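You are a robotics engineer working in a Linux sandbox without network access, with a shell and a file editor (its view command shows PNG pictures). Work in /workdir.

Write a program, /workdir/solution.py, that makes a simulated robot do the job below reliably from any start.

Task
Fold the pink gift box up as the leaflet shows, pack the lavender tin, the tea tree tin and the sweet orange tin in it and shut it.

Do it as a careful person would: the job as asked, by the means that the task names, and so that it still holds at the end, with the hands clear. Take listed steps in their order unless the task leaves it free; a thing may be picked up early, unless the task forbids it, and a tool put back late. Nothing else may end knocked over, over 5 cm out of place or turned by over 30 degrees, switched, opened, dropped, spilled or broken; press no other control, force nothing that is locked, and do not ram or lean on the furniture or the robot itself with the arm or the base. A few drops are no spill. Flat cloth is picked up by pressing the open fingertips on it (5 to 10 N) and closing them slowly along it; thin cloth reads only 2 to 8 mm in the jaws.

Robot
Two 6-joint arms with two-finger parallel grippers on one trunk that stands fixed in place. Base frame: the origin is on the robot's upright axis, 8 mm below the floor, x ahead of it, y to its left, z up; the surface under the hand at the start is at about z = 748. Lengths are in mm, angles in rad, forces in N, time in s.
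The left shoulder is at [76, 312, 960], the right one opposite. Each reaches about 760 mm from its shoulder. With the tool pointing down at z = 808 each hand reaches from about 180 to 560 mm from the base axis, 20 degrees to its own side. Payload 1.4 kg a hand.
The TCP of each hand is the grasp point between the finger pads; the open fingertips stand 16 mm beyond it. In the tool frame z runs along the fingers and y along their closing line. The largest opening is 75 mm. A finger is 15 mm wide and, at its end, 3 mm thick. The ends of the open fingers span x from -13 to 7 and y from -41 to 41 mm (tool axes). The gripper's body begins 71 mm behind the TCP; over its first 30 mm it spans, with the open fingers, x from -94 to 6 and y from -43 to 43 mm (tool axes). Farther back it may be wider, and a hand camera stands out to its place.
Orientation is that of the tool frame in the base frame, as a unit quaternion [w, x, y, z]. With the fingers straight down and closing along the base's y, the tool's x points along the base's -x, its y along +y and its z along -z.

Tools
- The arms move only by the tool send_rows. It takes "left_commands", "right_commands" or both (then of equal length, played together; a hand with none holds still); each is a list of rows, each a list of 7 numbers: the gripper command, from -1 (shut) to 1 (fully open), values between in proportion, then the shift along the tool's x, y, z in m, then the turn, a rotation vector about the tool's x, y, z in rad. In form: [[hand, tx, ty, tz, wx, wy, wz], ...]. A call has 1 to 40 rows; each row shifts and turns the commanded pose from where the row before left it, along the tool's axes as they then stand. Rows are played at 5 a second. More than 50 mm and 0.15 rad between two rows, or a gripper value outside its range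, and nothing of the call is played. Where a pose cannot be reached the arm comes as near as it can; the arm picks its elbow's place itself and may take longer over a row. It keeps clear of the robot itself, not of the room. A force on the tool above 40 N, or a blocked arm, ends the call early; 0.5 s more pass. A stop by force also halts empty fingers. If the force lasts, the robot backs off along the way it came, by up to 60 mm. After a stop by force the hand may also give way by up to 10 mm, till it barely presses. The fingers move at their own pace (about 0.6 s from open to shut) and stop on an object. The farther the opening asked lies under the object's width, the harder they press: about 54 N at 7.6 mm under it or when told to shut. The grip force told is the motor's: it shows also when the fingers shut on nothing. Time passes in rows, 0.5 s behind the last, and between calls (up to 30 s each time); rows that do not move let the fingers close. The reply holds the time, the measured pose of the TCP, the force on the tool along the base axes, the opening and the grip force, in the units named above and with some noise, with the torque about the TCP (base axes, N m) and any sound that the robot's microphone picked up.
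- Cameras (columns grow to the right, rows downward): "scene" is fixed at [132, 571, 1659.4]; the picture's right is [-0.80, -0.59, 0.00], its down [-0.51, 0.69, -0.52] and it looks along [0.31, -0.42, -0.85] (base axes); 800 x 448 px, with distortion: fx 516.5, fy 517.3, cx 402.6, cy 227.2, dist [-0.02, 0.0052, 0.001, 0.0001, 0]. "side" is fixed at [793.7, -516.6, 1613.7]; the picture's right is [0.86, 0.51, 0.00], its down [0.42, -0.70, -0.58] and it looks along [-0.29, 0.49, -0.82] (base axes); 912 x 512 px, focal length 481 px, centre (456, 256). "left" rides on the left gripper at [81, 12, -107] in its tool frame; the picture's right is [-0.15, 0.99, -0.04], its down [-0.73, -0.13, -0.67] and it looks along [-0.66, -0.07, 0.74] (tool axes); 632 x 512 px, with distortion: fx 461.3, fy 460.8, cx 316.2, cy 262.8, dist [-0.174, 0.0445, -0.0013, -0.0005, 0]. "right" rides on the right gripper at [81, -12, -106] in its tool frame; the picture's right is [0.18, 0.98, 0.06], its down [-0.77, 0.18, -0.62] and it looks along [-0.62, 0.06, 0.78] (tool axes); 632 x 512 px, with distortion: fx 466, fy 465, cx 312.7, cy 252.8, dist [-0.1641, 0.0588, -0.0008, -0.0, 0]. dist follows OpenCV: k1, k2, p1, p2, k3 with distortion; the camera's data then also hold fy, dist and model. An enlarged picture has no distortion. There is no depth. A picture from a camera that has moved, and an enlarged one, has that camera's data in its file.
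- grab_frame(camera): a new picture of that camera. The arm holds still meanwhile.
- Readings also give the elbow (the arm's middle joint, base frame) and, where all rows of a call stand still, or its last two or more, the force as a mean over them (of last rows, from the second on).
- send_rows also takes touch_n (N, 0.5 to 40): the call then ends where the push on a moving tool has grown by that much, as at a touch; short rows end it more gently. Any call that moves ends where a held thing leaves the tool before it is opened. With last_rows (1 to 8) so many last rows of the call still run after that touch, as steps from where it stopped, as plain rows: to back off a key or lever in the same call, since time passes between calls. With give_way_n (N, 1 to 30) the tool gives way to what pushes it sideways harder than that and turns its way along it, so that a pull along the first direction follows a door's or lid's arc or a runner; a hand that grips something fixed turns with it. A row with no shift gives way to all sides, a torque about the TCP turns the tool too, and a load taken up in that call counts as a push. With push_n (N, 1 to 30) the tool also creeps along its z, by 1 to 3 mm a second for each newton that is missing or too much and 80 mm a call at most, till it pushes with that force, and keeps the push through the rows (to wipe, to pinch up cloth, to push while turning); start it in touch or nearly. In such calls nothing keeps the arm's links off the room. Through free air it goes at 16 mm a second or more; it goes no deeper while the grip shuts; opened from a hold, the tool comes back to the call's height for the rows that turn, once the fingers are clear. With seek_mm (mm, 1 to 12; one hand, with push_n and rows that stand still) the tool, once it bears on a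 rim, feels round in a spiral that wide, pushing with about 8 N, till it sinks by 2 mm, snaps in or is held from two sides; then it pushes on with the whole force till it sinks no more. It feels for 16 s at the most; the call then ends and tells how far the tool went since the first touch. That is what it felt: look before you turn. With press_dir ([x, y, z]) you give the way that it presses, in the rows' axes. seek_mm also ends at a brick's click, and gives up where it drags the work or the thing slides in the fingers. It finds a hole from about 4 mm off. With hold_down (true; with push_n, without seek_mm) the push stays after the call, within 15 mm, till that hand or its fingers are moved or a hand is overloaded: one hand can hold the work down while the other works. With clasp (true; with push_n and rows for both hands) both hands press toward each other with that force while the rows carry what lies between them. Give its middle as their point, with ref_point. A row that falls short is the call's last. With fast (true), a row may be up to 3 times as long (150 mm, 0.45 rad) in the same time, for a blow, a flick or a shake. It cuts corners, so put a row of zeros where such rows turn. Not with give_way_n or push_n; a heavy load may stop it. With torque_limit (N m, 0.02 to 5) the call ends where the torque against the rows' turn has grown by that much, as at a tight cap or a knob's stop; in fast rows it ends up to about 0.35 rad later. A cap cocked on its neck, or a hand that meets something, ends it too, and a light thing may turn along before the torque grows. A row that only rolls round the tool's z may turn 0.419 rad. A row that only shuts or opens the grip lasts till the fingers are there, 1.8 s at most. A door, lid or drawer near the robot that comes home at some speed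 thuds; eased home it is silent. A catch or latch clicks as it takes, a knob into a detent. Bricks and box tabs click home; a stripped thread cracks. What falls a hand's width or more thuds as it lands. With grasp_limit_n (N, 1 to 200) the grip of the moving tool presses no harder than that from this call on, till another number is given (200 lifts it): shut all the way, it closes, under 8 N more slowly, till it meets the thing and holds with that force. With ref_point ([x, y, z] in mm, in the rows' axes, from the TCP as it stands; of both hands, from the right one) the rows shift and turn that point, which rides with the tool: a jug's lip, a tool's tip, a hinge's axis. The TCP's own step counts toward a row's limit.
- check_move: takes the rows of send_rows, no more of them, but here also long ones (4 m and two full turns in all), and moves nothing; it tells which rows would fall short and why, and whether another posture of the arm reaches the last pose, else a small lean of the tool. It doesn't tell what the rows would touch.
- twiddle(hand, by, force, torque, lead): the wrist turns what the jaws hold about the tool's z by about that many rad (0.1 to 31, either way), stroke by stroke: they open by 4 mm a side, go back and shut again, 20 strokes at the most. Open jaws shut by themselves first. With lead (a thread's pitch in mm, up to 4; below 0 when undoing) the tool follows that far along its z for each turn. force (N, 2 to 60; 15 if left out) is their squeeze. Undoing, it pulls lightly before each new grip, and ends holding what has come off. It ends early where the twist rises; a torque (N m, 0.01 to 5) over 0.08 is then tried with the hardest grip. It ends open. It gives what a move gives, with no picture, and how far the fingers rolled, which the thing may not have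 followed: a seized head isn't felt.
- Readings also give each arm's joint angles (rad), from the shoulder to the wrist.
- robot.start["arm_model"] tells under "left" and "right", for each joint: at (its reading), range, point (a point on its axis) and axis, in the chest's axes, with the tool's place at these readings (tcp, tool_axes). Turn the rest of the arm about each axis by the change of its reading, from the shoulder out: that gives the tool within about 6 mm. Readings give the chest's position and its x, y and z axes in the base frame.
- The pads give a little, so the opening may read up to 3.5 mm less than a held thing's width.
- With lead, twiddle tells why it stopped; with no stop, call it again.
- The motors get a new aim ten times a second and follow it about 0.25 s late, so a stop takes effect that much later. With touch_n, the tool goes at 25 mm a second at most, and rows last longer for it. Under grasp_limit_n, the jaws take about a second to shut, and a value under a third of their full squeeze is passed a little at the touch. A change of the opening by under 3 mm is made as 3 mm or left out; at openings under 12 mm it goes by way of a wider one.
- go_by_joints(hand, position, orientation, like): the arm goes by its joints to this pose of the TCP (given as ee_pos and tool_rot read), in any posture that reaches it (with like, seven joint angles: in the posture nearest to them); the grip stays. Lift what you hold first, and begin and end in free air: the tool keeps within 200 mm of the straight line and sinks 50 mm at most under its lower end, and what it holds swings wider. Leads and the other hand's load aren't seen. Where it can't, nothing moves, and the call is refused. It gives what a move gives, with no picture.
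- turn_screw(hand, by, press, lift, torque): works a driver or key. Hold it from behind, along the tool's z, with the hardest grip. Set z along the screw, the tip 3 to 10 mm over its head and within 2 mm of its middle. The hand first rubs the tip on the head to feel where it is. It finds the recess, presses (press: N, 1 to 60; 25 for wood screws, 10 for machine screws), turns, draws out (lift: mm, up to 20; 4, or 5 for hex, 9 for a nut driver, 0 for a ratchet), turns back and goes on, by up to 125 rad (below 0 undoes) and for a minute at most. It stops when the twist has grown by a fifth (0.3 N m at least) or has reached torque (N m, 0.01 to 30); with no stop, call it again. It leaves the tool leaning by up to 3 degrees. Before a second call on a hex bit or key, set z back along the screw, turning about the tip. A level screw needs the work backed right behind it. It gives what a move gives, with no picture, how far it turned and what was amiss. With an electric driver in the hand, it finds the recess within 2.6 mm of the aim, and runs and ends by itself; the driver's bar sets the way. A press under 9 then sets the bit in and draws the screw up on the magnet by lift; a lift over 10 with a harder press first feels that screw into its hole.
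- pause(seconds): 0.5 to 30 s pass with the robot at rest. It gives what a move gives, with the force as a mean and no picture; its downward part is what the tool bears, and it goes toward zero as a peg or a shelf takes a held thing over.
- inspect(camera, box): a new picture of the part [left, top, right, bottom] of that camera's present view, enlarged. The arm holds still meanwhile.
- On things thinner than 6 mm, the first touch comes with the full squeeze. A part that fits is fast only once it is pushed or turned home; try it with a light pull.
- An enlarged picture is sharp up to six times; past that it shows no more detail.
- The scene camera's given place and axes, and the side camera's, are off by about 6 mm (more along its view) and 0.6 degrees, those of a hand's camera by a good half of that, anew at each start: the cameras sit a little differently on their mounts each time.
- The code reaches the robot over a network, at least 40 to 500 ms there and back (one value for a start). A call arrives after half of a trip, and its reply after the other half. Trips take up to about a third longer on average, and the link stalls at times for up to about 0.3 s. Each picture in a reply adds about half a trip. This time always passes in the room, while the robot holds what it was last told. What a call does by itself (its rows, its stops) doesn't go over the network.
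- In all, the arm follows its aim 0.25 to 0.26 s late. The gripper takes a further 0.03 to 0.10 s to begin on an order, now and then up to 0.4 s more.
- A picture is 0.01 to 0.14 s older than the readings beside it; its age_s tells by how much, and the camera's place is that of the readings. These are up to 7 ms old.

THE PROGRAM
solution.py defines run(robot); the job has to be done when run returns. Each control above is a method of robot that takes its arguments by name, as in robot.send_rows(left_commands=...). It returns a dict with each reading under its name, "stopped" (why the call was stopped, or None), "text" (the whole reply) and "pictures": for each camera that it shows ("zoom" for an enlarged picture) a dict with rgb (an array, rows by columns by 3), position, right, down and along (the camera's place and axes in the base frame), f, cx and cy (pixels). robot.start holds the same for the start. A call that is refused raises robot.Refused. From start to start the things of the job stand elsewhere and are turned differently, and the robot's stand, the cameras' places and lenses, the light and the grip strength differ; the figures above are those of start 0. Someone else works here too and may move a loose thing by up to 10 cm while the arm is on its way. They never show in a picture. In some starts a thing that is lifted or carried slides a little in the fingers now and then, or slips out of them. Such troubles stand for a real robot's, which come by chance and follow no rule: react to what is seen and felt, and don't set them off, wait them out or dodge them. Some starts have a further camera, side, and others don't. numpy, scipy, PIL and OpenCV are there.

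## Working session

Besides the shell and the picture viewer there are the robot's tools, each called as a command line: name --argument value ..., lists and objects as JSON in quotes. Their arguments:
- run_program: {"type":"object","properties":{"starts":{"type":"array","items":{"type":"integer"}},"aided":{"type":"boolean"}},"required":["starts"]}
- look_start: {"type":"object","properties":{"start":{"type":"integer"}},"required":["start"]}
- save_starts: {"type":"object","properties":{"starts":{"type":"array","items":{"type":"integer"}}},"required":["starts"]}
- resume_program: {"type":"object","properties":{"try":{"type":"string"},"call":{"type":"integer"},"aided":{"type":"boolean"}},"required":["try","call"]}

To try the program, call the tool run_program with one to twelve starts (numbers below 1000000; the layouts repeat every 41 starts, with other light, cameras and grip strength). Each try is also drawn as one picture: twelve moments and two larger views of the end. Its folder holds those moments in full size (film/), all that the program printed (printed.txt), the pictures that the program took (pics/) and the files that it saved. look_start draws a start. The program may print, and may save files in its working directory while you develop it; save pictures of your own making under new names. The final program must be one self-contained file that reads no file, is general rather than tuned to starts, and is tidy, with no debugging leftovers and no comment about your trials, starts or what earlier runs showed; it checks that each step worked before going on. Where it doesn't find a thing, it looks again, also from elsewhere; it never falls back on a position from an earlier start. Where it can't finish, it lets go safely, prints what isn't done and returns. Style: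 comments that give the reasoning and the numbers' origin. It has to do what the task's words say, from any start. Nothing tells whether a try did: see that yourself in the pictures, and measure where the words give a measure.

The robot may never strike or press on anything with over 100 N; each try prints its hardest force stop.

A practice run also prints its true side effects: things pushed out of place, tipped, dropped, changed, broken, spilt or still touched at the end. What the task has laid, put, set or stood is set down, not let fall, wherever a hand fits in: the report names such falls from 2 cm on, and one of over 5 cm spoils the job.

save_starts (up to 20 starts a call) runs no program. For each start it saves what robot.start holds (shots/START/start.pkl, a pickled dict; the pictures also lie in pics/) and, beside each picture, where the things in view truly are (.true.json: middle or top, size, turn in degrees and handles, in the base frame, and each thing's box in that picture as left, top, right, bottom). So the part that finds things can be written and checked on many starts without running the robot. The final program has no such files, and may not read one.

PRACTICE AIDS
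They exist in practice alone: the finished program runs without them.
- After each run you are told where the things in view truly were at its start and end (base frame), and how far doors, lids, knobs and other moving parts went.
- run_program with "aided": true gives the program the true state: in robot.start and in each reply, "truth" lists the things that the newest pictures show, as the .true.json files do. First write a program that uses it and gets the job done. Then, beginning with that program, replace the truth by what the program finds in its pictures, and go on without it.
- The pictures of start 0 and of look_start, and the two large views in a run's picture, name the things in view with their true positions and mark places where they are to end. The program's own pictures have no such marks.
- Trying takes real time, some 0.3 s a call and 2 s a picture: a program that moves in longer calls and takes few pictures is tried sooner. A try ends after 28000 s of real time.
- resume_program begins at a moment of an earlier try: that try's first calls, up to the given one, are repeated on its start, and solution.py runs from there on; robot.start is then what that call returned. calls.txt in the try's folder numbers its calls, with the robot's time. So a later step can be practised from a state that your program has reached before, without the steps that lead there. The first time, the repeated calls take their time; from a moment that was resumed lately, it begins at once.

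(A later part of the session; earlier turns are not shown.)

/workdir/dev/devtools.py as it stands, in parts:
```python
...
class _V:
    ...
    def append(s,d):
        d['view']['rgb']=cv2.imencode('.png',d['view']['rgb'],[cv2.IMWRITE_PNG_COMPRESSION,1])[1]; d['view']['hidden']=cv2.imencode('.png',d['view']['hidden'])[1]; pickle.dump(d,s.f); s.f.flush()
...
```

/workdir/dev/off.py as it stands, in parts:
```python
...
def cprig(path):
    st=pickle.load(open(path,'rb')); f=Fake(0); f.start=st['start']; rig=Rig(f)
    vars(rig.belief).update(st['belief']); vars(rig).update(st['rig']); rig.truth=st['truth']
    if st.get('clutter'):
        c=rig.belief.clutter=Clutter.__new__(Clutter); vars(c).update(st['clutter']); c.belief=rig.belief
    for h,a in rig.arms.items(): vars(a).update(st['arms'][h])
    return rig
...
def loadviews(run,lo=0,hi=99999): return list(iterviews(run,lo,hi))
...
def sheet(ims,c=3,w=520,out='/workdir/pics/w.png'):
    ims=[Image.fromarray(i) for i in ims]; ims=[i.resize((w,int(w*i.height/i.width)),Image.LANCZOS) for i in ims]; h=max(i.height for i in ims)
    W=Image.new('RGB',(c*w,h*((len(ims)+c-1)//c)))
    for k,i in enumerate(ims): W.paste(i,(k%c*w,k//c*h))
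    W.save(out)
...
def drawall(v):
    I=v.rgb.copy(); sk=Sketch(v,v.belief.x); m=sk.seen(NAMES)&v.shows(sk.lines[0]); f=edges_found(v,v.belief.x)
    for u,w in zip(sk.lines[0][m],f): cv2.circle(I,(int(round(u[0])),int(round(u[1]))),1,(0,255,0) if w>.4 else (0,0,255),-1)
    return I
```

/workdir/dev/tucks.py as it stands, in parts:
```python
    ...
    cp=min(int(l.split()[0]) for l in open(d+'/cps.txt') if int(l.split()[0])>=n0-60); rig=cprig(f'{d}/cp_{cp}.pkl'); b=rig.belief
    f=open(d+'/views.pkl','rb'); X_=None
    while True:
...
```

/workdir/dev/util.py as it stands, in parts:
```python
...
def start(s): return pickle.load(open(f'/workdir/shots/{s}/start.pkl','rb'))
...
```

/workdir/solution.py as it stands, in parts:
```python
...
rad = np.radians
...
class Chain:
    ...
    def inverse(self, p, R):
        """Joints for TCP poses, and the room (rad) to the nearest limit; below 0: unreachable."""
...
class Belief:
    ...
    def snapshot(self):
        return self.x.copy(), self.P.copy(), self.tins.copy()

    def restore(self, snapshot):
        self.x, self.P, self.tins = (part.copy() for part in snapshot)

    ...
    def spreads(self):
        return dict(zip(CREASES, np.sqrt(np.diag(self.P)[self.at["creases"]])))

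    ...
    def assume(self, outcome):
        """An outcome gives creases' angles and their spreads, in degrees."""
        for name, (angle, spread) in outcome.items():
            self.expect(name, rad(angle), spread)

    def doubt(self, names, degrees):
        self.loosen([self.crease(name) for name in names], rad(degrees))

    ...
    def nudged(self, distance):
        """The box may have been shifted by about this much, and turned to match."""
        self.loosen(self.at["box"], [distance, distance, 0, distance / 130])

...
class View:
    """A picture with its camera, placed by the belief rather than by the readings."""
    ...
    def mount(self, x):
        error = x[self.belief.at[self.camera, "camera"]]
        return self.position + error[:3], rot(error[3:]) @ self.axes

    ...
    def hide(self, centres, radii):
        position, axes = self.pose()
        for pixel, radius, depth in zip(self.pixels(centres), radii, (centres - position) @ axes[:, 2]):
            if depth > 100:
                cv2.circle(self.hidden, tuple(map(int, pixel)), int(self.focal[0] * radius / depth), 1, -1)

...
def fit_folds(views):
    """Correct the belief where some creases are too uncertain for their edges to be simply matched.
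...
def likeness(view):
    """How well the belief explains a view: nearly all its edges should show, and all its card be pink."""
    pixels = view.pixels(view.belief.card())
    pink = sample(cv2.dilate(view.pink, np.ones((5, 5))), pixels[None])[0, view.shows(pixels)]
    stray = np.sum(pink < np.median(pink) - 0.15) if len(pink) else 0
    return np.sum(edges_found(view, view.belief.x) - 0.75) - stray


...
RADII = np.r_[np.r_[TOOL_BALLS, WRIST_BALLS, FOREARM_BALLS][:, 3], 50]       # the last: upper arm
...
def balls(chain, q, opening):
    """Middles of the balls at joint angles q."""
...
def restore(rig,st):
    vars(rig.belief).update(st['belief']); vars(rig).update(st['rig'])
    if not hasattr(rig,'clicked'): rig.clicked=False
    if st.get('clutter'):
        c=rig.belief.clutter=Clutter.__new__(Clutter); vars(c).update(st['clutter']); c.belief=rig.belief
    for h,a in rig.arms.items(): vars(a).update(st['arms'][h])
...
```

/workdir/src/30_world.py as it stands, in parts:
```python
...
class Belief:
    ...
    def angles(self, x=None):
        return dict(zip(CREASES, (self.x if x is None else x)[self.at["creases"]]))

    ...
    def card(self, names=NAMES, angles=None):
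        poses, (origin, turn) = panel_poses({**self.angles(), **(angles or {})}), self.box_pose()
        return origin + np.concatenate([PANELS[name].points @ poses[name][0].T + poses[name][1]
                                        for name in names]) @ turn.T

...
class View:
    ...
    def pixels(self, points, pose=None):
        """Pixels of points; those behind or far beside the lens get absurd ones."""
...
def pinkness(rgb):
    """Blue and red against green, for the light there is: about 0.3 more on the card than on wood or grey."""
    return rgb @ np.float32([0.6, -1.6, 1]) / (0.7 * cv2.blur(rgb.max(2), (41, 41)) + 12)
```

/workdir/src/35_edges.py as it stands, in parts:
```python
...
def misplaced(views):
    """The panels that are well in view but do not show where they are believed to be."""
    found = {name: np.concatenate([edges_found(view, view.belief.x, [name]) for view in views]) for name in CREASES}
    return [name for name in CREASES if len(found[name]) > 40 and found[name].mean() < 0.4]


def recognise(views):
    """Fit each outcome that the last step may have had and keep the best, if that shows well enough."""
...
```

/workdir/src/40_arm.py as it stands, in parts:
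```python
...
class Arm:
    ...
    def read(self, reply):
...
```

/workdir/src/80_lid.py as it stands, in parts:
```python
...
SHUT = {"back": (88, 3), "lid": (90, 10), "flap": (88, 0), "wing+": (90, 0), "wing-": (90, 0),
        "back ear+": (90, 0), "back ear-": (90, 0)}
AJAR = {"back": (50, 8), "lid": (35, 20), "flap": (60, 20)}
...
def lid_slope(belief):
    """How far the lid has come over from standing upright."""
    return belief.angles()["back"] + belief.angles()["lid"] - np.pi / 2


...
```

```bash
cd /workdir && cp dev/final_101.py solution.py; tail -12 runs/103_start442/log.txt | cut -c1-260; grep evidence runs/103_start442/detail.txt | tail -4; grep -n "def assume" -A14 src/30_world.py; grep -n "def doubt" -A12 src/30_world.py; grep -n "def expect" -A8 src/30_world.py;  grep -n "def nudged" -A8 src/30_world.py; ls runs/*/views.pkl | tr '\n' ' ' | sed 's/runs\///g; s/\/views.pkl//g'
```

```text
1190 CARRY 385,-105,178 () score 25
  1211 2076s obs[4] at 388,-107,178 e(-3,0,-3,0) front=88 be-=88
1211 PACK_TIN tea tree tin True score 13
  1240 2120s obs[6] at 388,-106,178 e(-3,1,-3,0) be+=89
1270 PACK_TIN sweet orange tin True score 13
  1299 2224s obs[6] at 388,-106,178 e(-3,1,-3,0)
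## 1391 2410s pack_tins done (438s real) at 388,-106,178 e(-3,1,-3,0) tea 332,-107,749 e(-2.9,2.5,3.8) lav 445,-111,750 e(-2.7,2.9,4.9) swe 387,-108,749 e(-3.7,2.8,4.2)
1392 CLOSE_LID score 19
  1463 2524s obs[18] at 388,-105,178 e(-3,2,-3,0) back=87 lid=91 flap=66/87^117 be-=87/89 w+=87/89
## 1463 2524s shut_box done (123s real)
UNDONE []
END 1467 at 388,-105,178 e(-3,2,-3,0) front=89 top=90/87 inner=90/92 back=87 lid=91 flap=66/87 s+=90 s-=90 fe+=79/90 fe-=79/90 be+=88 be-=87/89 w+=87/89 w-=89
evidence [42]
evidence [41]
evidence [-252, -250]
evidence [-216]
67:    def assume(self, outcome):
68-        """An outcome gives creases' angles and their spreads, in degrees."""
69-        for name, (angle, spread) in outcome.items():
70-            self.expect(name, rad(angle), spread)
71-
72-    def doubt(self, names, degrees):
73-        self.loosen([self.crease(name) for name in names], rad(degrees))
74-
75-    def folded(self):
76-        """The creases that are no longer flat."""
77-        return [name for name, angle in self.angles().items() if abs(angle) > rad(6)]
78-
79-    def place(self):
80-        """The box's x, y and yaw."""
81-        return self.x[self.at["box"][[0, 1, 3]]]
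72:    def doubt(self, names, degrees):
73-        self.loosen([self.crease(name) for name in names], rad(degrees))
74-
75-    def folded(self):
76-        """The creases that are no longer flat."""
77-        return [name for name, angle in self.angles().items() if abs(angle) > rad(6)]
78-
79-    def place(self):
80-        """The box's x, y and yaw."""
81-        return self.x[self.at["box"][[0, 1, 3]]]
82-
83-    def put(self, place):
84-        """Take the box, with the tins that are in it, to be at this x, y and yaw."""
63:    def expect(self, name, angle, degrees):
64-        """A crease should now stand at this angle, give or take so many degrees."""
65-        self.reset(self.crease(name), angle, rad(degrees))
66-
67-    def assume(self, outcome):
68-        """An outcome gives creases' angles and their spreads, in degrees."""
69-        for name, (angle, spread) in outcome.items():
70-            self.expect(name, rad(angle), spread)
71-
164:    def nudged(self, distance):
165-        """The box may have been shifted by about this much, and turned to match."""
166-        self.loosen(self.at["box"], [distance, distance, 0, distance / 130])
167-
168-    def touched(self, hand, q, height):
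169-        """At these joint readings the fingertip was felt to be that high over the table."""
170-        def above(x):
171-            p, R = self.tool_pose(hand, q, x)
172-            return (p + R @ TIP)[2:] - x[self.at["box"][2]] + SKIN
033_start3 034_start3 035_start3 036_start3 037_start3 038_start3 039_start3 040_start3 041_start3 042_start3 043_start3 044_start3 045_start3 046_start3 047_start3 048_start3 049_start3 050_start3 051_start3 052_start3 053_start3 054_start3 055_start3 056_start3 057_start3 058_start3 059_start3 060_start3 061_start3 062_start3 063_start3 064_start3 065_start3 066_start3 067_start3 068_start3 069_start3 070_start3 071_start3 072_start3 073_start9 074_start9 075_start0 075_start12 075_start17 075_start18 075_start2 075_start4 076_start3 077_start3 078_start2 078_start4 078_start9 079_start2 080_start2 081_start2 082_start2 083_start2 084_start2 085_start2 086_start2 087_start2 088_start2 089_start4 090_start4 091_start4 092_start4 093_start4 094_start0 094_start1 094_start12 094_start13 094_start14 094_start17 094_start18 094_start5 095_start10 095_start11 095_start15 095_start16 095_start17 095_start41 095_start46 095_start53 095_start59 095_start6 095_start7 095_start8 096_start7 097_start7 098_start10 098_start17 098_start19 098_start2 098_start3 098_start4 098_start41 098_start42 098_start48 098_start53 098_start6 098_start9 099_start10 099_start14 099_start17 099_start18 099_start2 099_start49 099_start5 099_start52 099_start53 099_start54 099_start7 099_start9 100_start14 100_start17 100_start18 100_start2 100_start41 100_start44 100_start45 100_start47 100_start53 100_start56 100_start60 100_start7 103_start442 
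```

```bash
cd /workdir && cat src/20_box.py
```

```text
# ---------------------------------------------------------------------------
# The box. Its frame lies in the middle of the floor panel, half way through the card:
# x along the long side, y towards the lid, z up. Sizes are measured from enlarged pictures
# of the flat blank. Panels that come in pairs end in "+" or "-", the sign of their x.
# ---------------------------------------------------------------------------

SKIN = 1.4              # half the card's thickness
CREASE_MOMENT = 1.5     # N mm that each mm of a crease resists with, from pushing on the card
SIDE_X, WALL_Y, EAR_Y = 96.5, 61.6, 58.2
TOP_Y, INNER_Y, LID_Y, FLAP_Y, WING_X = 109.6, 116.4, 109.5, 222.2, 92.2


def mirrored(half):
    return half + [(-x, y) for x, y in half[::-1]]


class Panel:
    """A flat piece of the blank that turns about a crease in its parent."""

    def __init__(self, parent, crease, outward, outline):
        self.parent = parent
        self.outward = np.r_[outward, 0.0]              # from the crease to the free edge
        self.pivot = self.outward * crease
        self.axis = np.cross(self.outward, Z)           # a positive angle folds it up
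        outline = np.array(outline, float)
        if cv2.contourArea(outline.astype(np.float32), True) < 0:
            outline = outline[::-1]
        self.outline = outline                          # counter-clockwise
        rim = [a + share * (b - a) for a, b in zip(outline, np.roll(outline, -1, axis=0))
               for share in np.arange(0, 1, 7 / np.linalg.norm(b - a))]
        low, high = outline.min(0), outline.max(0)
        face = [(x, y) for x in np.arange(low[0], high[0], 16) for y in np.arange(low[1], high[1], 16)
                if cv2.pointPolygonTest(outline.astype(np.float32), (x, y), True) > 5]
        self.points = np.c_[rim + face, np.zeros(len(rim + face))]      # for keeping hands clear
        self.moment = CREASE_MOMENT * np.ptp(outline @ self.axis[:2])


def blank_panels():
    panels = {
        "floor": Panel(None, 0, (1, 0), mirrored([(SIDE_X, -WALL_Y), (SIDE_X, WALL_Y)])),
        "front": Panel("floor", WALL_Y, (0, -1), mirrored([(98, -WALL_Y), (98, -TOP_Y)])),
        "top": Panel("front", TOP_Y, (0, -1), mirrored([(94, -TOP_Y), (94, -INNER_Y)])),
        "inner": Panel("top", INNER_Y, (0, -1), mirrored(
            [(93.7, -INNER_Y), (91.2, -163), (72, -163), (69, -166), (39, -166), (36, -163)])),
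        "back": Panel("floor", WALL_Y, (0, 1), mirrored([(96.9, WALL_Y), (96.9, LID_Y)])),
        "lid": Panel("back", LID_Y, (0, 1), mirrored([(WING_X, LID_Y), (WING_X, FLAP_Y)])),
        "flap": Panel("lid", FLAP_Y, (0, 1), mirrored([(87.6, FLAP_Y), (76, 262.7)])),
    }
    pairs = {
        "side": ("floor", SIDE_X, (1, 0),
                 [(SIDE_X, -EAR_Y), (145, -EAR_Y), (145, EAR_Y), (SIDE_X, EAR_Y)]),
        "front ear": ("side", EAR_Y, (0, -1), [(100.2, -EAR_Y), (143.2, -EAR_Y), (143.2, -98.3),
                                               (133.2, -118.6), (100.2, -118.6)]),
        "back ear": ("side", EAR_Y, (0, 1), [(100.2, EAR_Y), (143.2, EAR_Y), (143.2, 93.4),
                                             (132.5, 114), (100.2, 114)]),
        "wing": ("lid", WING_X, (1, 0), [(WING_X, 216.8), (132.4, 201), (132.4, 160), (125.1, 145),
                                         (117.4, 132.7), (109.1, 123), (99.1, 117), (WING_X, 116)]),
    }
    for name, (parent, crease, outward, outline) in pairs.items():
        for mark, sign in (("+", 1), ("-", -1)):
            panels[name + mark] = Panel(parent + mark if parent in pairs else parent, crease,
                                        np.multiply(outward, (sign, 1)),
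                                        np.multiply(outline, (sign, 1)))
    return panels


PANELS = blank_panels()
NAMES = list(PANELS)
CREASES = NAMES[1:]


def panel_poses(angles):
    """Rotation and shift that take each panel from the flat blank to the folded box."""
    poses = {"floor": (np.eye(3), np.zeros(3))}
    for name in CREASES:
        panel = PANELS[name]
        R, t = poses[panel.parent]
        turn = rot(panel.axis * angles.get(name, 0.0))
        poses[name] = R @ turn, t + R @ (panel.pivot - turn @ panel.pivot)
    return poses


def blank_map():
    """Which panel each square mm of the blank belongs to; the floor's middle is at [300, 300]."""
    numbers = np.full((600, 600), -1, np.int32)
    for number, panel in enumerate(PANELS.values()):
        cv2.fillPoly(numbers, [np.round(panel.outline[:, ::-1] + 300).astype(np.int32)], number)
    return numbers


def panel_at(points, numbers=blank_map()):
    cells = np.clip(points[..., :2] + 300.5, 0, 599).astype(int)
    return numbers[cells[..., 0], cells[..., 1]]


def blank_edges():
    """Points 4 mm apart along the cut edges and creases: place, outward normal, panel, and if cut."""
    edges = []
    for number, panel in enumerate(PANELS.values()):
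        corners = panel.outline @ np.eye(2, 3)
        for a, b in zip(corners, np.roll(corners, -1, axis=0)):
            length, normal = np.linalg.norm(b - a), np.cross(unit(b - a), Z)
            beyond = panel_at((a + b) / 2 + 1.1 * normal)
            if length > 8 and (beyond < 0 or beyond > number):
                edges += [(a + s * unit(b - a), normal, number, beyond < 0)
                          for s in np.linspace(2.5, length - 2.5, int(length / 4))]
    return map(np.array, zip(*edges))


EDGE_POINTS, EDGE_NORMALS, EDGE_OWNERS, EDGE_CUT = blank_edges()


def carried(name):
    """The panel and all that hang on it."""
    return [name] + [child for other in CREASES if PANELS[other].parent == name
                     for child in carried(other)]
```

```bash
cd /workdir && cat > dev/shutset.py <<'E'
from off import *
import re,os
out=[]
for d in sorted(glob.glob('/workdir/runs/09[4-9]_*')+glob.glob('/workdir/runs/10[03]_*')):
    if not os.path.exists(d+'/start.pkl'): continue
    L=open(d+'/log.txt').read().split('\n')
    for i,l in enumerate(L):
        if 'CLOSE_LID' in l or 'PRESS_LID' in l:
            o=[m for m in L[i+1:i+6] if 'obs[' in m]
            if not o: continue
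            hi=int(o[0].split()[0]); lo=hi-int(re.search(r'obs\[(\d+)',o[0])[1])
            vs=loadviews(os.path.basename(d),lo,hi)
            if len(vs)>=3:
                for v in vs: del v.smooth, v.pink
                out.append((os.path.basename(d),l.split()[1],vs[:6])); t=vs[0].d['truth']; print(out[-1][:2],len(vs),[round(t[k]['now']) for k in('back','lid','flap')],flush=True)
pickle.dump(out,open('/tmp/shutset.pkl','wb'))
E
cd dev && time python3 shutset.py 2>&1 | tail -70
```

```text
('095_start10', 'PRESS_LID') 4 [87, 93, 86]
('095_start11', 'CLOSE_LID') 4 [87, 92, 87]
('095_start11', 'PRESS_LID') 4 [88, 94, 85]
('095_start46', 'CLOSE_LID') 4 [87, 92, 87]
('095_start59', 'CLOSE_LID') 4 [87, 91, 88]
('098_start19', 'CLOSE_LID') 3 [87, 93, 87]
('098_start2', 'CLOSE_LID') 3 [52, 52, 24]
('098_start2', 'CLOSE_LID') 3 [52, 52, 25]
('098_start2', 'CLOSE_LID') 3 [51, 52, 24]
('098_start2', 'CLOSE_LID') 16 [52, 55, -6]
('098_start3', 'CLOSE_LID') 3 [87, 92, 88]
('098_start4', 'CLOSE_LID') 3 [87, 92, 87]
('098_start41', 'CLOSE_LID') 3 [87, 93, 87]
('098_start42', 'CLOSE_LID') 3 [87, 93, 87]
('098_start48', 'CLOSE_LID') 3 [87, 93, 87]
('098_start53', 'CLOSE_LID') 3 [51, 47, 34]
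('098_start53', 'CLOSE_LID') 3 [52, 48, 33]
('098_start53', 'CLOSE_LID') 3 [52, 48, 33]
('098_start53', 'CLOSE_LID') 15 [52, 52, 26]
('098_start6', 'CLOSE_LID') 3 [87, 92, 87]
('099_start10', 'CLOSE_LID') 3 [87, 93, 87]
('099_start14', 'CLOSE_LID') 3 [87, 91, 88]
('099_start17', 'CLOSE_LID') 3 [87, 90, 89]
('099_start18', 'CLOSE_LID') 3 [87, 91, 89]
('099_start49', 'CLOSE_LID') 3 [87, 91, 88]
('099_start5', 'CLOSE_LID') 3 [87, 91, 88]
('099_start52', 'CLOSE_LID') 3 [87, 91, 89]
('099_start53', 'CLOSE_LID') 3 [87, 93, 87]
('099_start54', 'CLOSE_LID') 6 [87, 90, 89]
('099_start54', 'PRESS_LID') 6 [87, 93, 87]
('099_start9', 'CLOSE_LID') 3 [87, 93, 87]
('100_start14', 'CLOSE_LID') 3 [87, 91, 88]
('100_start17', 'CLOSE_LID') 3 [87, 91, 89]
('100_start2', 'CLOSE_LID') 6 [87, 90, 90]
('100_start2', 'PRESS_LID') 3 [87, 93, 87]
('100_start41', 'CLOSE_LID') 3 [87, 93, 87]
('100_start44', 'CLOSE_LID') 3 [87, 91, 88]
('100_start45', 'CLOSE_LID') 3 [87, 91, 88]
('100_start47', 'CLOSE_LID') 6 [87, 90, 89]
('100_start53', 'CLOSE_LID') 3 [87, 91, 88]
('100_start56', 'CLOSE_LID') 3 [87, 92, 88]
('100_start60', 'CLOSE_LID') 3 [87, 92, 88]
('100_start7', 'CLOSE_LID') 3 [87, 91, 88]
('103_start442', 'CLOSE_LID') 6 [87, 92, 87]
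real	0m10.933s
user	0m4.954s
sys	0m1.315s
```

```bash
cd /workdir && cat src/30_world.py
```

```text
# ---------------------------------------------------------------------------
# What is believed about the world: one Kalman filter over the arms' and cameras' errors,
# the box's place and its creases.
# ---------------------------------------------------------------------------

HANDS = ("left", "right")
TABLE_HEIGHT = 745.0    # a first guess only: the robot stands up to 1 cm higher or lower


class Belief:
    def __init__(self, start):
        self.at, mean, spread = {}, [], []

        def add(key, sigma, value=0.0):
            self.at[key] = np.arange(len(mean), len(mean) + len(sigma))
            mean.extend(np.broadcast_to(value, len(sigma)))
            spread.extend(sigma)

        # The spreads follow the robot's data sheet: the hand is off by 2 to 6 degrees, which
        # the small wrist motors account for, and cameras by 6 mm and 0.6 degrees or half of it.
        for hand in HANDS:
            add((hand, "joints"), rad([0.5, 0.4, 0.4, 2.8, 1.4, 2.5]))
            add((hand, "sag"), [0.004, 0.004], [0.007, 0.004])
            add((hand, "stand"), [11, 3, 2.5, 0.006, 0.007, 0.004], [0, 0, 0, 0, -0.008, 0])
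            add((hand, "camera"), [3.5, 3.5, 4.5, 0.006, 0.006, 0.006])
        for camera in ("scene", "side"):
            add((camera, "camera"), [8, 8, 8, 0.011, 0.011, 0.011])
        add("shake", [0.0] * 6)             # what the model leaves open in one picture
        add("box", [0, 0, 12, 0], [400, 0, TABLE_HEIGHT, 0])    # x, y, z, yaw
        add("creases", [0.0] * len(CREASES))
        self.x = np.array(mean, float)
        self.P = np.diag(np.square(spread))
        self.chains = {hand: Chain(start, hand) for hand in HANDS}
        self.clutter, self.tins = None, {}
        # Ways that the last step may have ended, the likeliest first: {crease: (degrees, give or take)}.
        self.outcomes = []

    def reset(self, index, value, sigma):
        self.x[index] = value
        self.P[index, :] = self.P[:, index] = 0
        self.P[index, index] = np.square(sigma)

    def snapshot(self):
        return self.x.copy(), self.P.copy(), self.tins.copy()

    def restore(self, snapshot):
        self.x, self.P, self.tins = (part.copy() for part in snapshot)

    def loosen(self, index, sigma):
        self.P[index, index] += np.square(sigma)

    def crease(self, name):
        return self.at["creases"][CREASES.index(name)]

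    def angles(self, x=None):
        return dict(zip(CREASES, (self.x if x is None else x)[self.at["creases"]]))

    def spreads(self):
        return dict(zip(CREASES, np.sqrt(np.diag(self.P)[self.at["creases"]])))

    def expect(self, name, angle, degrees):
        """A crease should now stand at this angle, give or take so many degrees."""
        self.reset(self.crease(name), angle, rad(degrees))

    def assume(self, outcome):
        """An outcome gives creases' angles and their spreads, in degrees."""
        for name, (angle, spread) in outcome.items():
            self.expect(name, rad(angle), spread)

    def doubt(self, names, degrees):
        self.loosen([self.crease(name) for name in names], rad(degrees))

    def folded(self):
        """The creases that are no longer flat."""
        return [name for name, angle in self.angles().items() if abs(angle) > rad(6)]

    def place(self):
        """The box's x, y and yaw."""
        return self.x[self.at["box"][[0, 1, 3]]]

    def put(self, place):
        """Take the box, with the tins that are in it, to be at this x, y and yaw."""
        spots = {name: self.in_box(top) for name, top in self.tins.items()}
        self.x[self.at["box"][[0, 1, 3]]] = place
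        self.tins.update({name: self.on_panel("floor", spot) for name, spot in spots.items()
                          if abs(spot[0]) < SIDE_X and abs(spot[1]) < WALL_Y})

    def box_pose(self, x=None):
        box = (self.x if x is None else x)[self.at["box"]]
        return box[:3], about(2, box[3])

    def in_box(self, points):
        origin, turn = self.box_pose()
        return (points - origin) @ turn

    def table(self):
        return self.x[self.at["box"][2]] - SKIN

    def panel_pose(self, name, angles=None):
        """From the flat blank to the base frame, with some creases at other angles if given."""
        origin, turn = self.box_pose()
        R, t = panel_poses({**self.angles(), **(angles or {})})[name]
        return turn @ R, turn @ t + origin

    def on_panel(self, name, points, angles=None):
        R, t = self.panel_pose(name, angles)
        return np.asarray(points, float) @ R.T + t

    def card(self, names=NAMES, angles=None):
        poses, (origin, turn) = panel_poses({**self.angles(), **(angles or {})}), self.box_pose()
        return origin + np.concatenate([PANELS[name].points @ poses[name][0].T + poses[name][1]
                                        for name in names]) @ turn.T

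    def joint_error(self, hand, q, x):
        """True less read joint angles: fixed offsets, and the wrist's sag under the hand."""
        pitch = q[..., 1:4].sum(-1)
        error = np.zeros_like(q) + x[self.at[hand, "joints"]]
        error[..., 3:5] += x[self.at[hand, "sag"]] * np.stack(
            [np.sin(pitch) * np.cos(q[..., 4]), np.cos(pitch) * np.sin(q[..., 4])], axis=-1)
        return error

    def stand(self, hand, x):
        """Rotation and shift of the whole arm, turning about the middle of the work area."""
        stand, middle = x[self.at[hand, "stand"]], np.array([400.0, -100.0, 850.0])
        turn = rot(stand[3:])
        return turn, stand[:3] + middle - turn @ middle

    def tool_pose(self, hand, q, x=None):
        """Where the TCP truly is at these joint readings."""
        x = self.x if x is None else x
        p, R = self.chains[hand].forward(q + self.joint_error(hand, q, x))
        turn, shift = self.stand(hand, x)
        return p @ turn.T + shift, turn @ R

    def joints_for(self, hand, tip, R):
        """Joint readings that truly put the fingertip there, and their room to the limits."""
        turn, shift = self.stand(hand, self.x)
        chain = self.chains[hand]
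        q, _ = chain.inverse((tip - R @ TIP - shift) @ turn, turn.T @ R)
        q = q - self.joint_error(hand, q, self.x)
        return q, np.minimum(q - chain.low, chain.high - q).min(-1)

    def jacobian(self, function, x, index):
        base = function(x)
        columns = []
        for i in index:
            moved = x.copy()
            moved[i] += 1e-5
            columns.append((function(moved) - base) / 1e-5)
        return np.array(columns).T

    def update(self, index, J, residual, sigma):
        """Kalman update with measurements J @ (change of x[index]) = residual."""
        weighted = J / np.square(np.broadcast_to(sigma, len(J)))[:, None]
        information = J.T @ weighted
        gain = self.P[:, index] @ np.linalg.inv(
            np.eye(len(index)) + information @ self.P[np.ix_(index, index)])
        self.x = self.x + gain @ (weighted.T @ residual)
        self.P = self.P - gain @ information @ self.P[index, :]
        self.P = (self.P + self.P.T) / 2

    def nudged(self, distance):
        """The box may have been shifted by about this much, and turned to match."""
        self.loosen(self.at["box"], [distance, distance, 0, distance / 130])

    def touched(self, hand, q, height):
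        """At these joint readings the fingertip was felt to be that high over the table."""
        def above(x):
            p, R = self.tool_pose(hand, q, x)
            return (p + R @ TIP)[2:] - x[self.at["box"][2]] + SKIN

        index = np.r_[self.arm_index(hand), self.at["box"]]
        self.update(index, self.jacobian(above, self.x, index), height - above(self.x), 1.2)

    def arm_index(self, hand):
        return np.concatenate([self.at[hand, part] for part in ("joints", "sag", "stand")])


# One finger's outline as its camera sees it (tool frame, y from the pad outward).
FINGER_OUTLINE = np.array([[7, 23.9, -50], [7, 7.9, -11.5], [7, 3.15, 16], [7, 0.4, 16],
                           [-6.8, 0.4, 16], [-39, 0.4, -31]])


class View:
    """A picture with its camera, placed by the belief rather than by the readings."""

    def __init__(self, belief, camera, picture, arm=None):
        self.belief, self.camera, self.rgb = belief, camera, picture["rgb"]
        self.smooth = cv2.GaussianBlur(self.rgb.astype(np.float32), (0, 0), 0.8)
        self.pink = pinkness(self.smooth)
        black = np.uint8((self.smooth.max(2) < 70) & (np.ptp(self.smooth, axis=2) < 20))    # the grippers
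        self.focal = np.array([picture["f"], picture.get("fy", picture["f"])])
        self.centre = np.array([picture["cx"], picture["cy"]]) - 0.5    # as array indices
        self.dist = np.array(picture.get("dist", [0] * 5), float)
        self.position = np.array(picture["position"], float)
        self.axes = np.array([picture[key] for key in ("right", "down", "along")], float).T
        self.index = np.r_[belief.at[camera, "camera"], belief.at["shake"]]
        self.q = None
        if arm is not None:                 # a hand camera is kept in the tool's frame
            self.q = arm.q + arm.slack()
            self.position, self.axes = arm.mount
            self.index = np.r_[self.index, belief.arm_index(camera)]
            for side in (1, -1):
                outline = np.r_[FINGER_OUTLINE + arm.opening / 2 * Y, [[7, 0, -60], [7, 0, -110], [7, 65, -110]]]
                cv2.fillPoly(black, [np.int32(self.pixels(outline * [1, side, 1], self.mount(belief.x)))], 1)
        self.hidden = cv2.dilate(cv2.erode(black, np.ones((9, 9))), np.ones((19, 19)))

    def mount(self, x):
        error = x[self.belief.at[self.camera, "camera"]]
        return self.position + error[:3], rot(error[3:]) @ self.axes

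    def pose(self, x=None):
        x = self.belief.x if x is None else x
        position, axes = self.mount(x)
        if self.q is not None:
            p, R = self.belief.tool_pose(self.camera, self.q, x)
            position, axes = p + R @ position, R @ axes
        shake = x[self.belief.at["shake"]]
        return position + shake[:3], rot(shake[3:]) @ axes

    def pixels(self, points, pose=None):
        """Pixels of points; those behind or far beside the lens get absurd ones."""
        position, axes = pose or self.pose()
        local = (points - position) @ axes
        u, v = np.moveaxis(np.clip(local[..., :2] / np.maximum(local[..., 2:], 1), -9, 9), -1, 0)
        k1, k2, p1, p2, k3 = self.dist
        r2 = np.minimum(u * u + v * v, 1.8)
        gain = 1 + r2 * (k1 + r2 * (k2 + r2 * k3))
        return self.centre + self.focal * np.stack(
            [u * gain + 2 * p1 * u * v + p2 * (r2 + 2 * u * u),
             v * gain + p1 * (r2 + 2 * v * v) + 2 * p2 * u * v], axis=-1)

    def inside(self, pixels, border=3):
        size = np.array(self.rgb.shape[1::-1])
        return ((pixels > border) & (pixels < size - 1 - border)).all(-1)

    def shows(self, pixels, border=3):
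        """Whether these pixels show the room, and not the robot itself."""
        column, row = np.moveaxis(np.clip(pixels, 0, np.array(self.rgb.shape[1::-1]) - 1).astype(int), -1, 0)
        return self.inside(pixels, border) & (self.hidden[row, column] == 0)

    def hide(self, centres, radii):
        position, axes = self.pose()
        for pixel, radius, depth in zip(self.pixels(centres), radii, (centres - position) @ axes[:, 2]):
            if depth > 100:
                cv2.circle(self.hidden, tuple(map(int, pixel)), int(self.focal[0] * radius / depth), 1, -1)

    def from_above(self, image, cell, height=0.0):
        """An image of this view laid onto a level plane over the table, and where it is valid."""
        places = table_grid(cell, self.belief.table() + height)
        pixels, position = self.pixels(places), self.pose()[0]
        steep = unit(position - places)[..., 2] > 0.45
        return sample(image, pixels), self.shows(pixels) & steep


CORNER, EXTENT = np.array([100, -800]), np.array([800, 1450])      # the part of the room in reach


def table_grid(cell, z):
    x, y = np.meshgrid(*[np.arange(low, low + size, cell) for low, size in zip(CORNER, EXTENT)], indexing="ij")
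    return np.stack([x, y, np.full(x.shape, z)], axis=-1)


def sample(image, pixels):
    pixels = pixels.astype(np.float32)
    return cv2.remap(image, pixels[..., 0], pixels[..., 1], cv2.INTER_LINEAR,
                     borderMode=cv2.BORDER_REPLICATE)


def pinkness(rgb):
    """Blue and red against green, for the light there is: about 0.3 more on the card than on wood or grey."""
    return rgb @ np.float32([0.6, -1.6, 1]) / (0.7 * cv2.blur(rgb.max(2), (41, 41)) + 12)
```

```bash
cd /workdir && cat > dev/shutev.py <<'E'
from off import *
from multiprocessing import Pool
S=pickle.load(open('/tmp/shutset.pkl','rb'))
def prep(k,sl=slice(0,3)):
    name,what,vs=S[k]; b=vs[0].belief; b.x,b.P=vs[0].d['x'].copy(),vs[0].d['P'].copy()
    for v in vs: v.belief=b; v.smooth=cv2.GaussianBlur(v.rgb.astype(np.float32),(0,0),0.8); v.pink=pinkness(v.smooth)
    return name,b,vs[sl],vs[0].d['truth']
def one(k):
    name,b,vs,t=prep(k); b.outcomes=[SHUT,AJAR]; ok=recognise(vs); A=b.angles()
    return f"{k} {name} {ok} slope {np.degrees(lid_slope(b)):.0f}/{t['back']['now']+t['lid']['now']-90:.0f} back {np.degrees(A['back']):.0f} like {sum(map(likeness,vs)):.0f} {misplaced(vs)}",[drawall(v) for v in vs],[v.pixels(b.card()) for v in vs]
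def crop(I,u):
    c=(u.min(0)+u.max(0))/2; h=np.ptp(u,axis=0).max()*.56
    return cv2.getRectSubPix(I,(int(2*h),int(2*h)),tuple(map(float,c)))
if __name__=='__main__':
    with Pool(4) as p: R=p.map(one,range(len(S)))
    for r in R: print(r[0])
    sheet([crop(I,u) for k in map(int,sys.argv[1:]) for I,u in zip(*R[k][1:])],3,480)
E
cd dev && nproc && time OMP_NUM_THREADS=1 python3 shutev.py 43 3 28
```

```text
2
0 095_start10 True slope 88/91 back 90 like -88 []
1 095_start11 True slope 85/90 back 87 like 26 []
2 095_start11 True slope 93/92 back 93 like -22 []
3 095_start46 True slope 95/90 back 87 like 8 []
4 095_start59 True slope 88/89 back 87 like -17 []
5 098_start19 True slope 87/90 back 87 like -113 []
6 098_start2 True slope 15/14 back 57 like -104 []
7 098_start2 True slope 14/14 back 43 like -95 []
8 098_start2 True slope 8/13 back 52 like -258 ['back']
9 098_start2 False slope 8/17 back 52 like -1601 ['front', 'back', 'lid', 'flap', 'side+']
10 098_start3 True slope 88/89 back 88 like -9 []
11 098_start4 True slope 88/90 back 88 like -227 []
12 098_start41 True slope 90/90 back 87 like -115 []
13 098_start42 True slope 93/90 back 87 like -70 []
14 098_start48 True slope 88/90 back 86 like -58 []
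15 098_start53 True slope 9/8 back 56 like -94 []
16 098_start53 True slope 8/9 back 51 like -34 []
17 098_start53 True slope 9/9 back 52 like -152 []
18 098_start53 True slope 91/14 back 93 like -247 ['back']
19 098_start6 True slope 87/89 back 91 like -124 []
20 099_start10 True slope 88/90 back 85 like -81 []
21 099_start14 True slope 87/88 back 87 like -59 []
22 099_start17 True slope 86/87 back 87 like -128 []
23 099_start18 True slope 87/88 back 87 like 19 []
24 099_start49 True slope 87/88 back 87 like -175 []
25 099_start5 True slope 93/88 back 87 like 57 []
26 099_start52 True slope 86/88 back 88 like -73 []
27 099_start53 True slope 88/90 back 87 like -156 []
28 099_start54 True slope 83/88 back 89 like -154 []
29 099_start54 True slope 92/90 back 92 like -152 []
30 099_start9 True slope 89/90 back 88 like -179 []
31 100_start14 True slope 87/88 back 87 like -42 []
32 100_start17 True slope 86/88 back 87 like -150 []
33 100_start2 True slope 84/87 back 90 like -208 []
34 100_start2 True slope 91/90 back 91 like -255 []
35 100_start41 True slope 86/90 back 87 like -104 []
36 100_start44 True slope 89/89 back 89 like -205 []
37 100_start45 True slope 91/88 back 87 like -19 []
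38 100_start47 True slope 85/88 back 91 like 12 []
39 100_start53 True slope 92/89 back 86 like -189 []
40 100_start56 True slope 88/89 back 87 like -219 []
41 100_start60 True slope 91/89 back 83 like -183 []
42 100_start7 True slope 87/88 back 87 like -37 []
43 103_start442 True slope 88/90 back 85 like -250 []
real	1m7.790s
user	2m11.755s
sys	0m0.715s
```

View /workdir/pics/w.png

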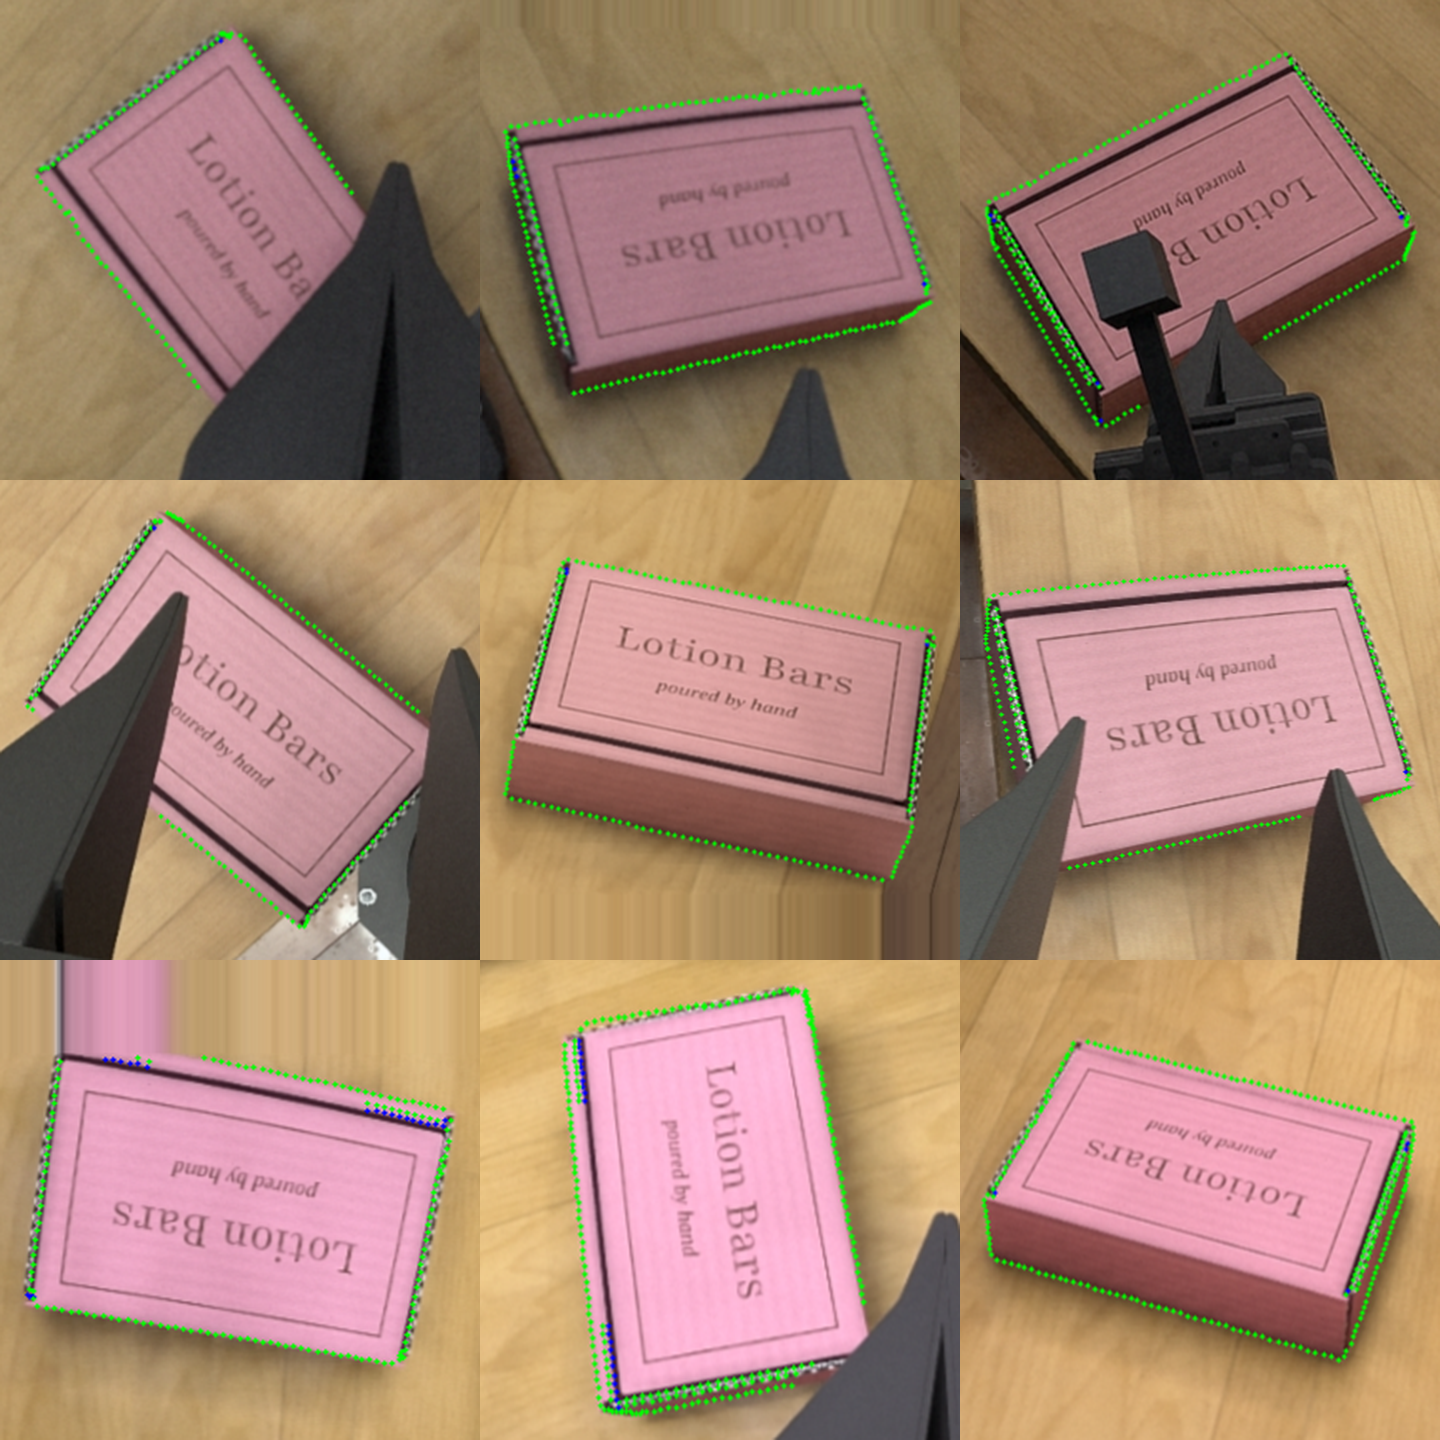

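```bash
cd /workdir && cat runs/102_start442/pics/1468_right.json; echo; cat runs/102_start442/pics/1474_zoom.json; echo; grep -n "def view" -A28 src/40_arm.py; grep -n "outcomes" src/*.py; grep -n "def inverse" -A32 src/10_kin.py; grep -n "def slack" -A8 src/40_arm.py
```

```text
{"position": [367.4, -89.3, 1135.7], "right": [0.9837, 0.1749, 0.0413], "down": [0.1615, -0.9611, 0.2241], "along": [0.0789, -0.2138, -0.9737], "f": 422.9, "cx": 316.4, "cy": 256.5, "fy": 423.7, "dist": [-0.1646, 0.0535, 0.0021, -0.0003, 0], "model": "radial", "age_s": 0.115}
{"position": [143.8, -489.8, 1648.1], "right": [0.8514, -0.5246, 0.0], "down": [-0.4255, -0.6906, -0.5848], "along": [0.3068, 0.4979, -0.8112], "f": 1112.0, "cx": 387.4, "cy": 63.8, "age_s": 0.094}
211:    def view(self, camera, box=None):
212-        """A new picture, or an enlarged part of one, with the arms blanked out."""
213-        if box is None:
214-            picture = self.robot.grab_frame(camera=camera)["pictures"][camera]
215-        else:
216-            picture = self.robot.inspect(camera=camera, box=box)["pictures"]["zoom"]
217-        view = View(self.belief, camera, picture, self.arms.get(camera))
218-        for arm in self.arms.values():
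219-            if arm.hand != camera:
220-                view.hide(balls(arm.chain, arm.q, arm.opening), RADII)
221-        return view
src/30_world.py:38:        self.outcomes = []
src/35_edges.py:230:    for number, outcome in enumerate(belief.outcomes or [{}]):
src/35_edges.py:238:        belief.outcomes = []
src/55_look.py:113:                  if spread > LOOSE or any(name in outcome for outcome in belief.outcomes[1:])]
src/65_push.py:122:    belief.outcomes = [{name: (np.degrees(back[-1]), 10)}, {name: (np.degrees(now) + 25, 25)}]
src/70_front.py:133:    belief.outcomes = [caught(77), SPRUNG, RAISED, {"inner": (30, 15)}]
src/70_front.py:170:    belief.outcomes = [caught(90), SPRUNG]
src/75_carry.py:50:        belief.outcomes = [{}, SPRUNG]
src/80_lid.py:192:    belief.outcomes = [SHUT, AJAR]
src/80_lid.py:220:    rig.belief.outcomes = [SHUT, AJAR]
116:    def inverse(self, p, R):
117-        """Joints for TCP poses, and the room (rad) to the nearest limit; below 0: unreachable."""
118-        w = p - R @ self.tool - self.base
119-        azimuth = np.arctan2(w[..., 1], w[..., 0])
120-        M = about(2, -azimuth) @ R
121-        pitch = np.arctan2(M[..., 0, 2], M[..., 2, 2]) % (2 * np.pi)
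122-        swing = -np.arcsin(np.clip(M[..., 1, 2], -1, 1))
123-        roll = np.arctan2(M[..., 1, 0], M[..., 1, 1])
124-        out = np.hypot(w[..., 0], w[..., 1]) - self.shoulder - self.wrist * np.sin(pitch)
125-        up = w[..., 2] - self.wrist * np.cos(pitch)
126-        cos = (out ** 2 + up ** 2 - self.upper ** 2 - self.fore ** 2) / (2 * self.upper * self.fore)
127-        bend = np.arccos(np.clip(cos, -1, 1))
128-        shoulder = np.arctan2(out, up) - np.arctan2(self.fore * np.sin(bend),
129-                                                    self.upper + self.fore * np.cos(bend))
130-        elbow = bend - self.crank
131-        q = np.stack([azimuth, shoulder, elbow, pitch - shoulder - elbow, swing, roll], axis=-1)
132-        return q, np.minimum(q - self.low, self.high - q).min(-1)
133-
134-    def tip_jacobian(self, q, aside=0.0):
135-        """How a fingertip, that far along the tool's y, moves (mm) per rad of each joint: 6 x 3."""
136-        p, R = self.forward(q[..., None, :] + 1e-5 * np.r_[np.zeros((1, 6)), np.eye(6)])
137-        tips = p + R @ (TIP + aside * Y)
138-        return (tips[..., 1:, :] - tips[..., :1, :]) / 1e-5
58:    def slack(self):
59-        """True less read angles from the load, and from 0.15 degrees of play in the first gear."""
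60-        return self.heading * [-0.0026, 0, 0, 0, 0, 0] - FLEX * self.give(self.q, self.force, self.bearing)
61-
62-    def pose(self, q=None):
63-        """True fingertip and tool axes, by default as now read."""
64-        p, R = self.belief.tool_pose(self.hand, self.q + self.slack() if q is None else q)
65-        return p + R @ TIP, R
66-
```

```bash
cd /workdir && cmp solution.py dev/final_101.py && cat > dev/rep442.py <<'E'
from off import *
import json
run='/workdir/runs/102_start442/pics/'
cp=sorted(glob.glob('/workdir/runs/103_start442/cp_*.pkl'))[0]
def mk(rig,n):
    f=glob.glob(run+f'{n}_*.png')[0]; pic=json.load(open(f[:-3]+'json')); pic['rgb']=np.array(Image.open(f).convert('RGB'))
    cam=f.split('_')[-1][:-4]
    if cam=='zoom':
        v=View(rig.belief,'scene',pic); a=rig.right; v.hide(balls(a.chain,a.q,a.opening),RADII); return v
    a=rig.arms[cam]; A=np.array([pic[k] for k in('right','down','along')]).T; U,_,V=np.linalg.svd(A@a.mount[1].T); R=U@V
    a.q=a.chain.inverse(np.array(pic['position'])-R@a.mount[0],R)[0]; a.opening=0.0; a.force=np.zeros(3); a.bearing=0.0
    return View(rig.belief,cam,pic,a)
if __name__=='__main__':
    rig=cprig(cp); b=rig.belief; ims=[]
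    for ns in ((1445,1450,1451),(1468,1473,1474),(1498,1504,1505)):
        vs=[mk(rig,n) for n in ns]; b.nudged(3.0); b.doubt([n for n,s in b.spreads().items() if 0<s<rad(3)],1.5); s=b.snapshot()
        for nm,o in(('SHUT',SHUT),('AJAR',AJAR)):
            b.assume(o); f=fit_folds(vs); A=b.angles(); print(ns,nm,round(f,2),[round(likeness(v)) for v in vs],{k:round(np.degrees(A[k])) for k in('back','lid','flap','front')},round(np.degrees(lid_slope(b)),1))
            if ns[0]==1468: ims+=[drawall(v) for v in vs]
            b.restore(s)
        b.outcomes=[SHUT,AJAR]; recognise(vs); print('  ->',round(np.degrees(lid_slope(b)),1),round(np.degrees(b.angles()['flap'])))
    sheet(ims,3,520)
E
cd dev && python3 rep442.py
```

```text
(1445, 1450, 1451) SHUT 0.96 [8, -84, -93] {'back': 90, 'lid': 82, 'flap': 88, 'front': 89} 81.3
(1445, 1450, 1451) AJAR 0.96 [4, -87, -80] {'back': 86, 'lid': 93, 'flap': 60, 'front': 89} 88.6
  -> 81.3 88
(1468, 1473, 1474) SHUT 0.95 [-32, -20, -88] {'back': 88, 'lid': 90, 'flap': 88, 'front': 88} 88.1
(1468, 1473, 1474) AJAR 0.55 [-121, -476, -531] {'back': 34, 'lid': 1, 'flap': 12, 'front': 80} -55.0
  -> 88.1 88
(1498, 1504, 1505) SHUT 0.95 [-17, -16, -85] {'back': 88, 'lid': 91, 'flap': 88, 'front': 88} 88.5
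(1498, 1504, 1505) AJAR 0.52 [-103, -491, -489] {'back': 28, 'lid': 1, 'flap': 44, 'front': 80} -61.0
  -> 88.5 88
```

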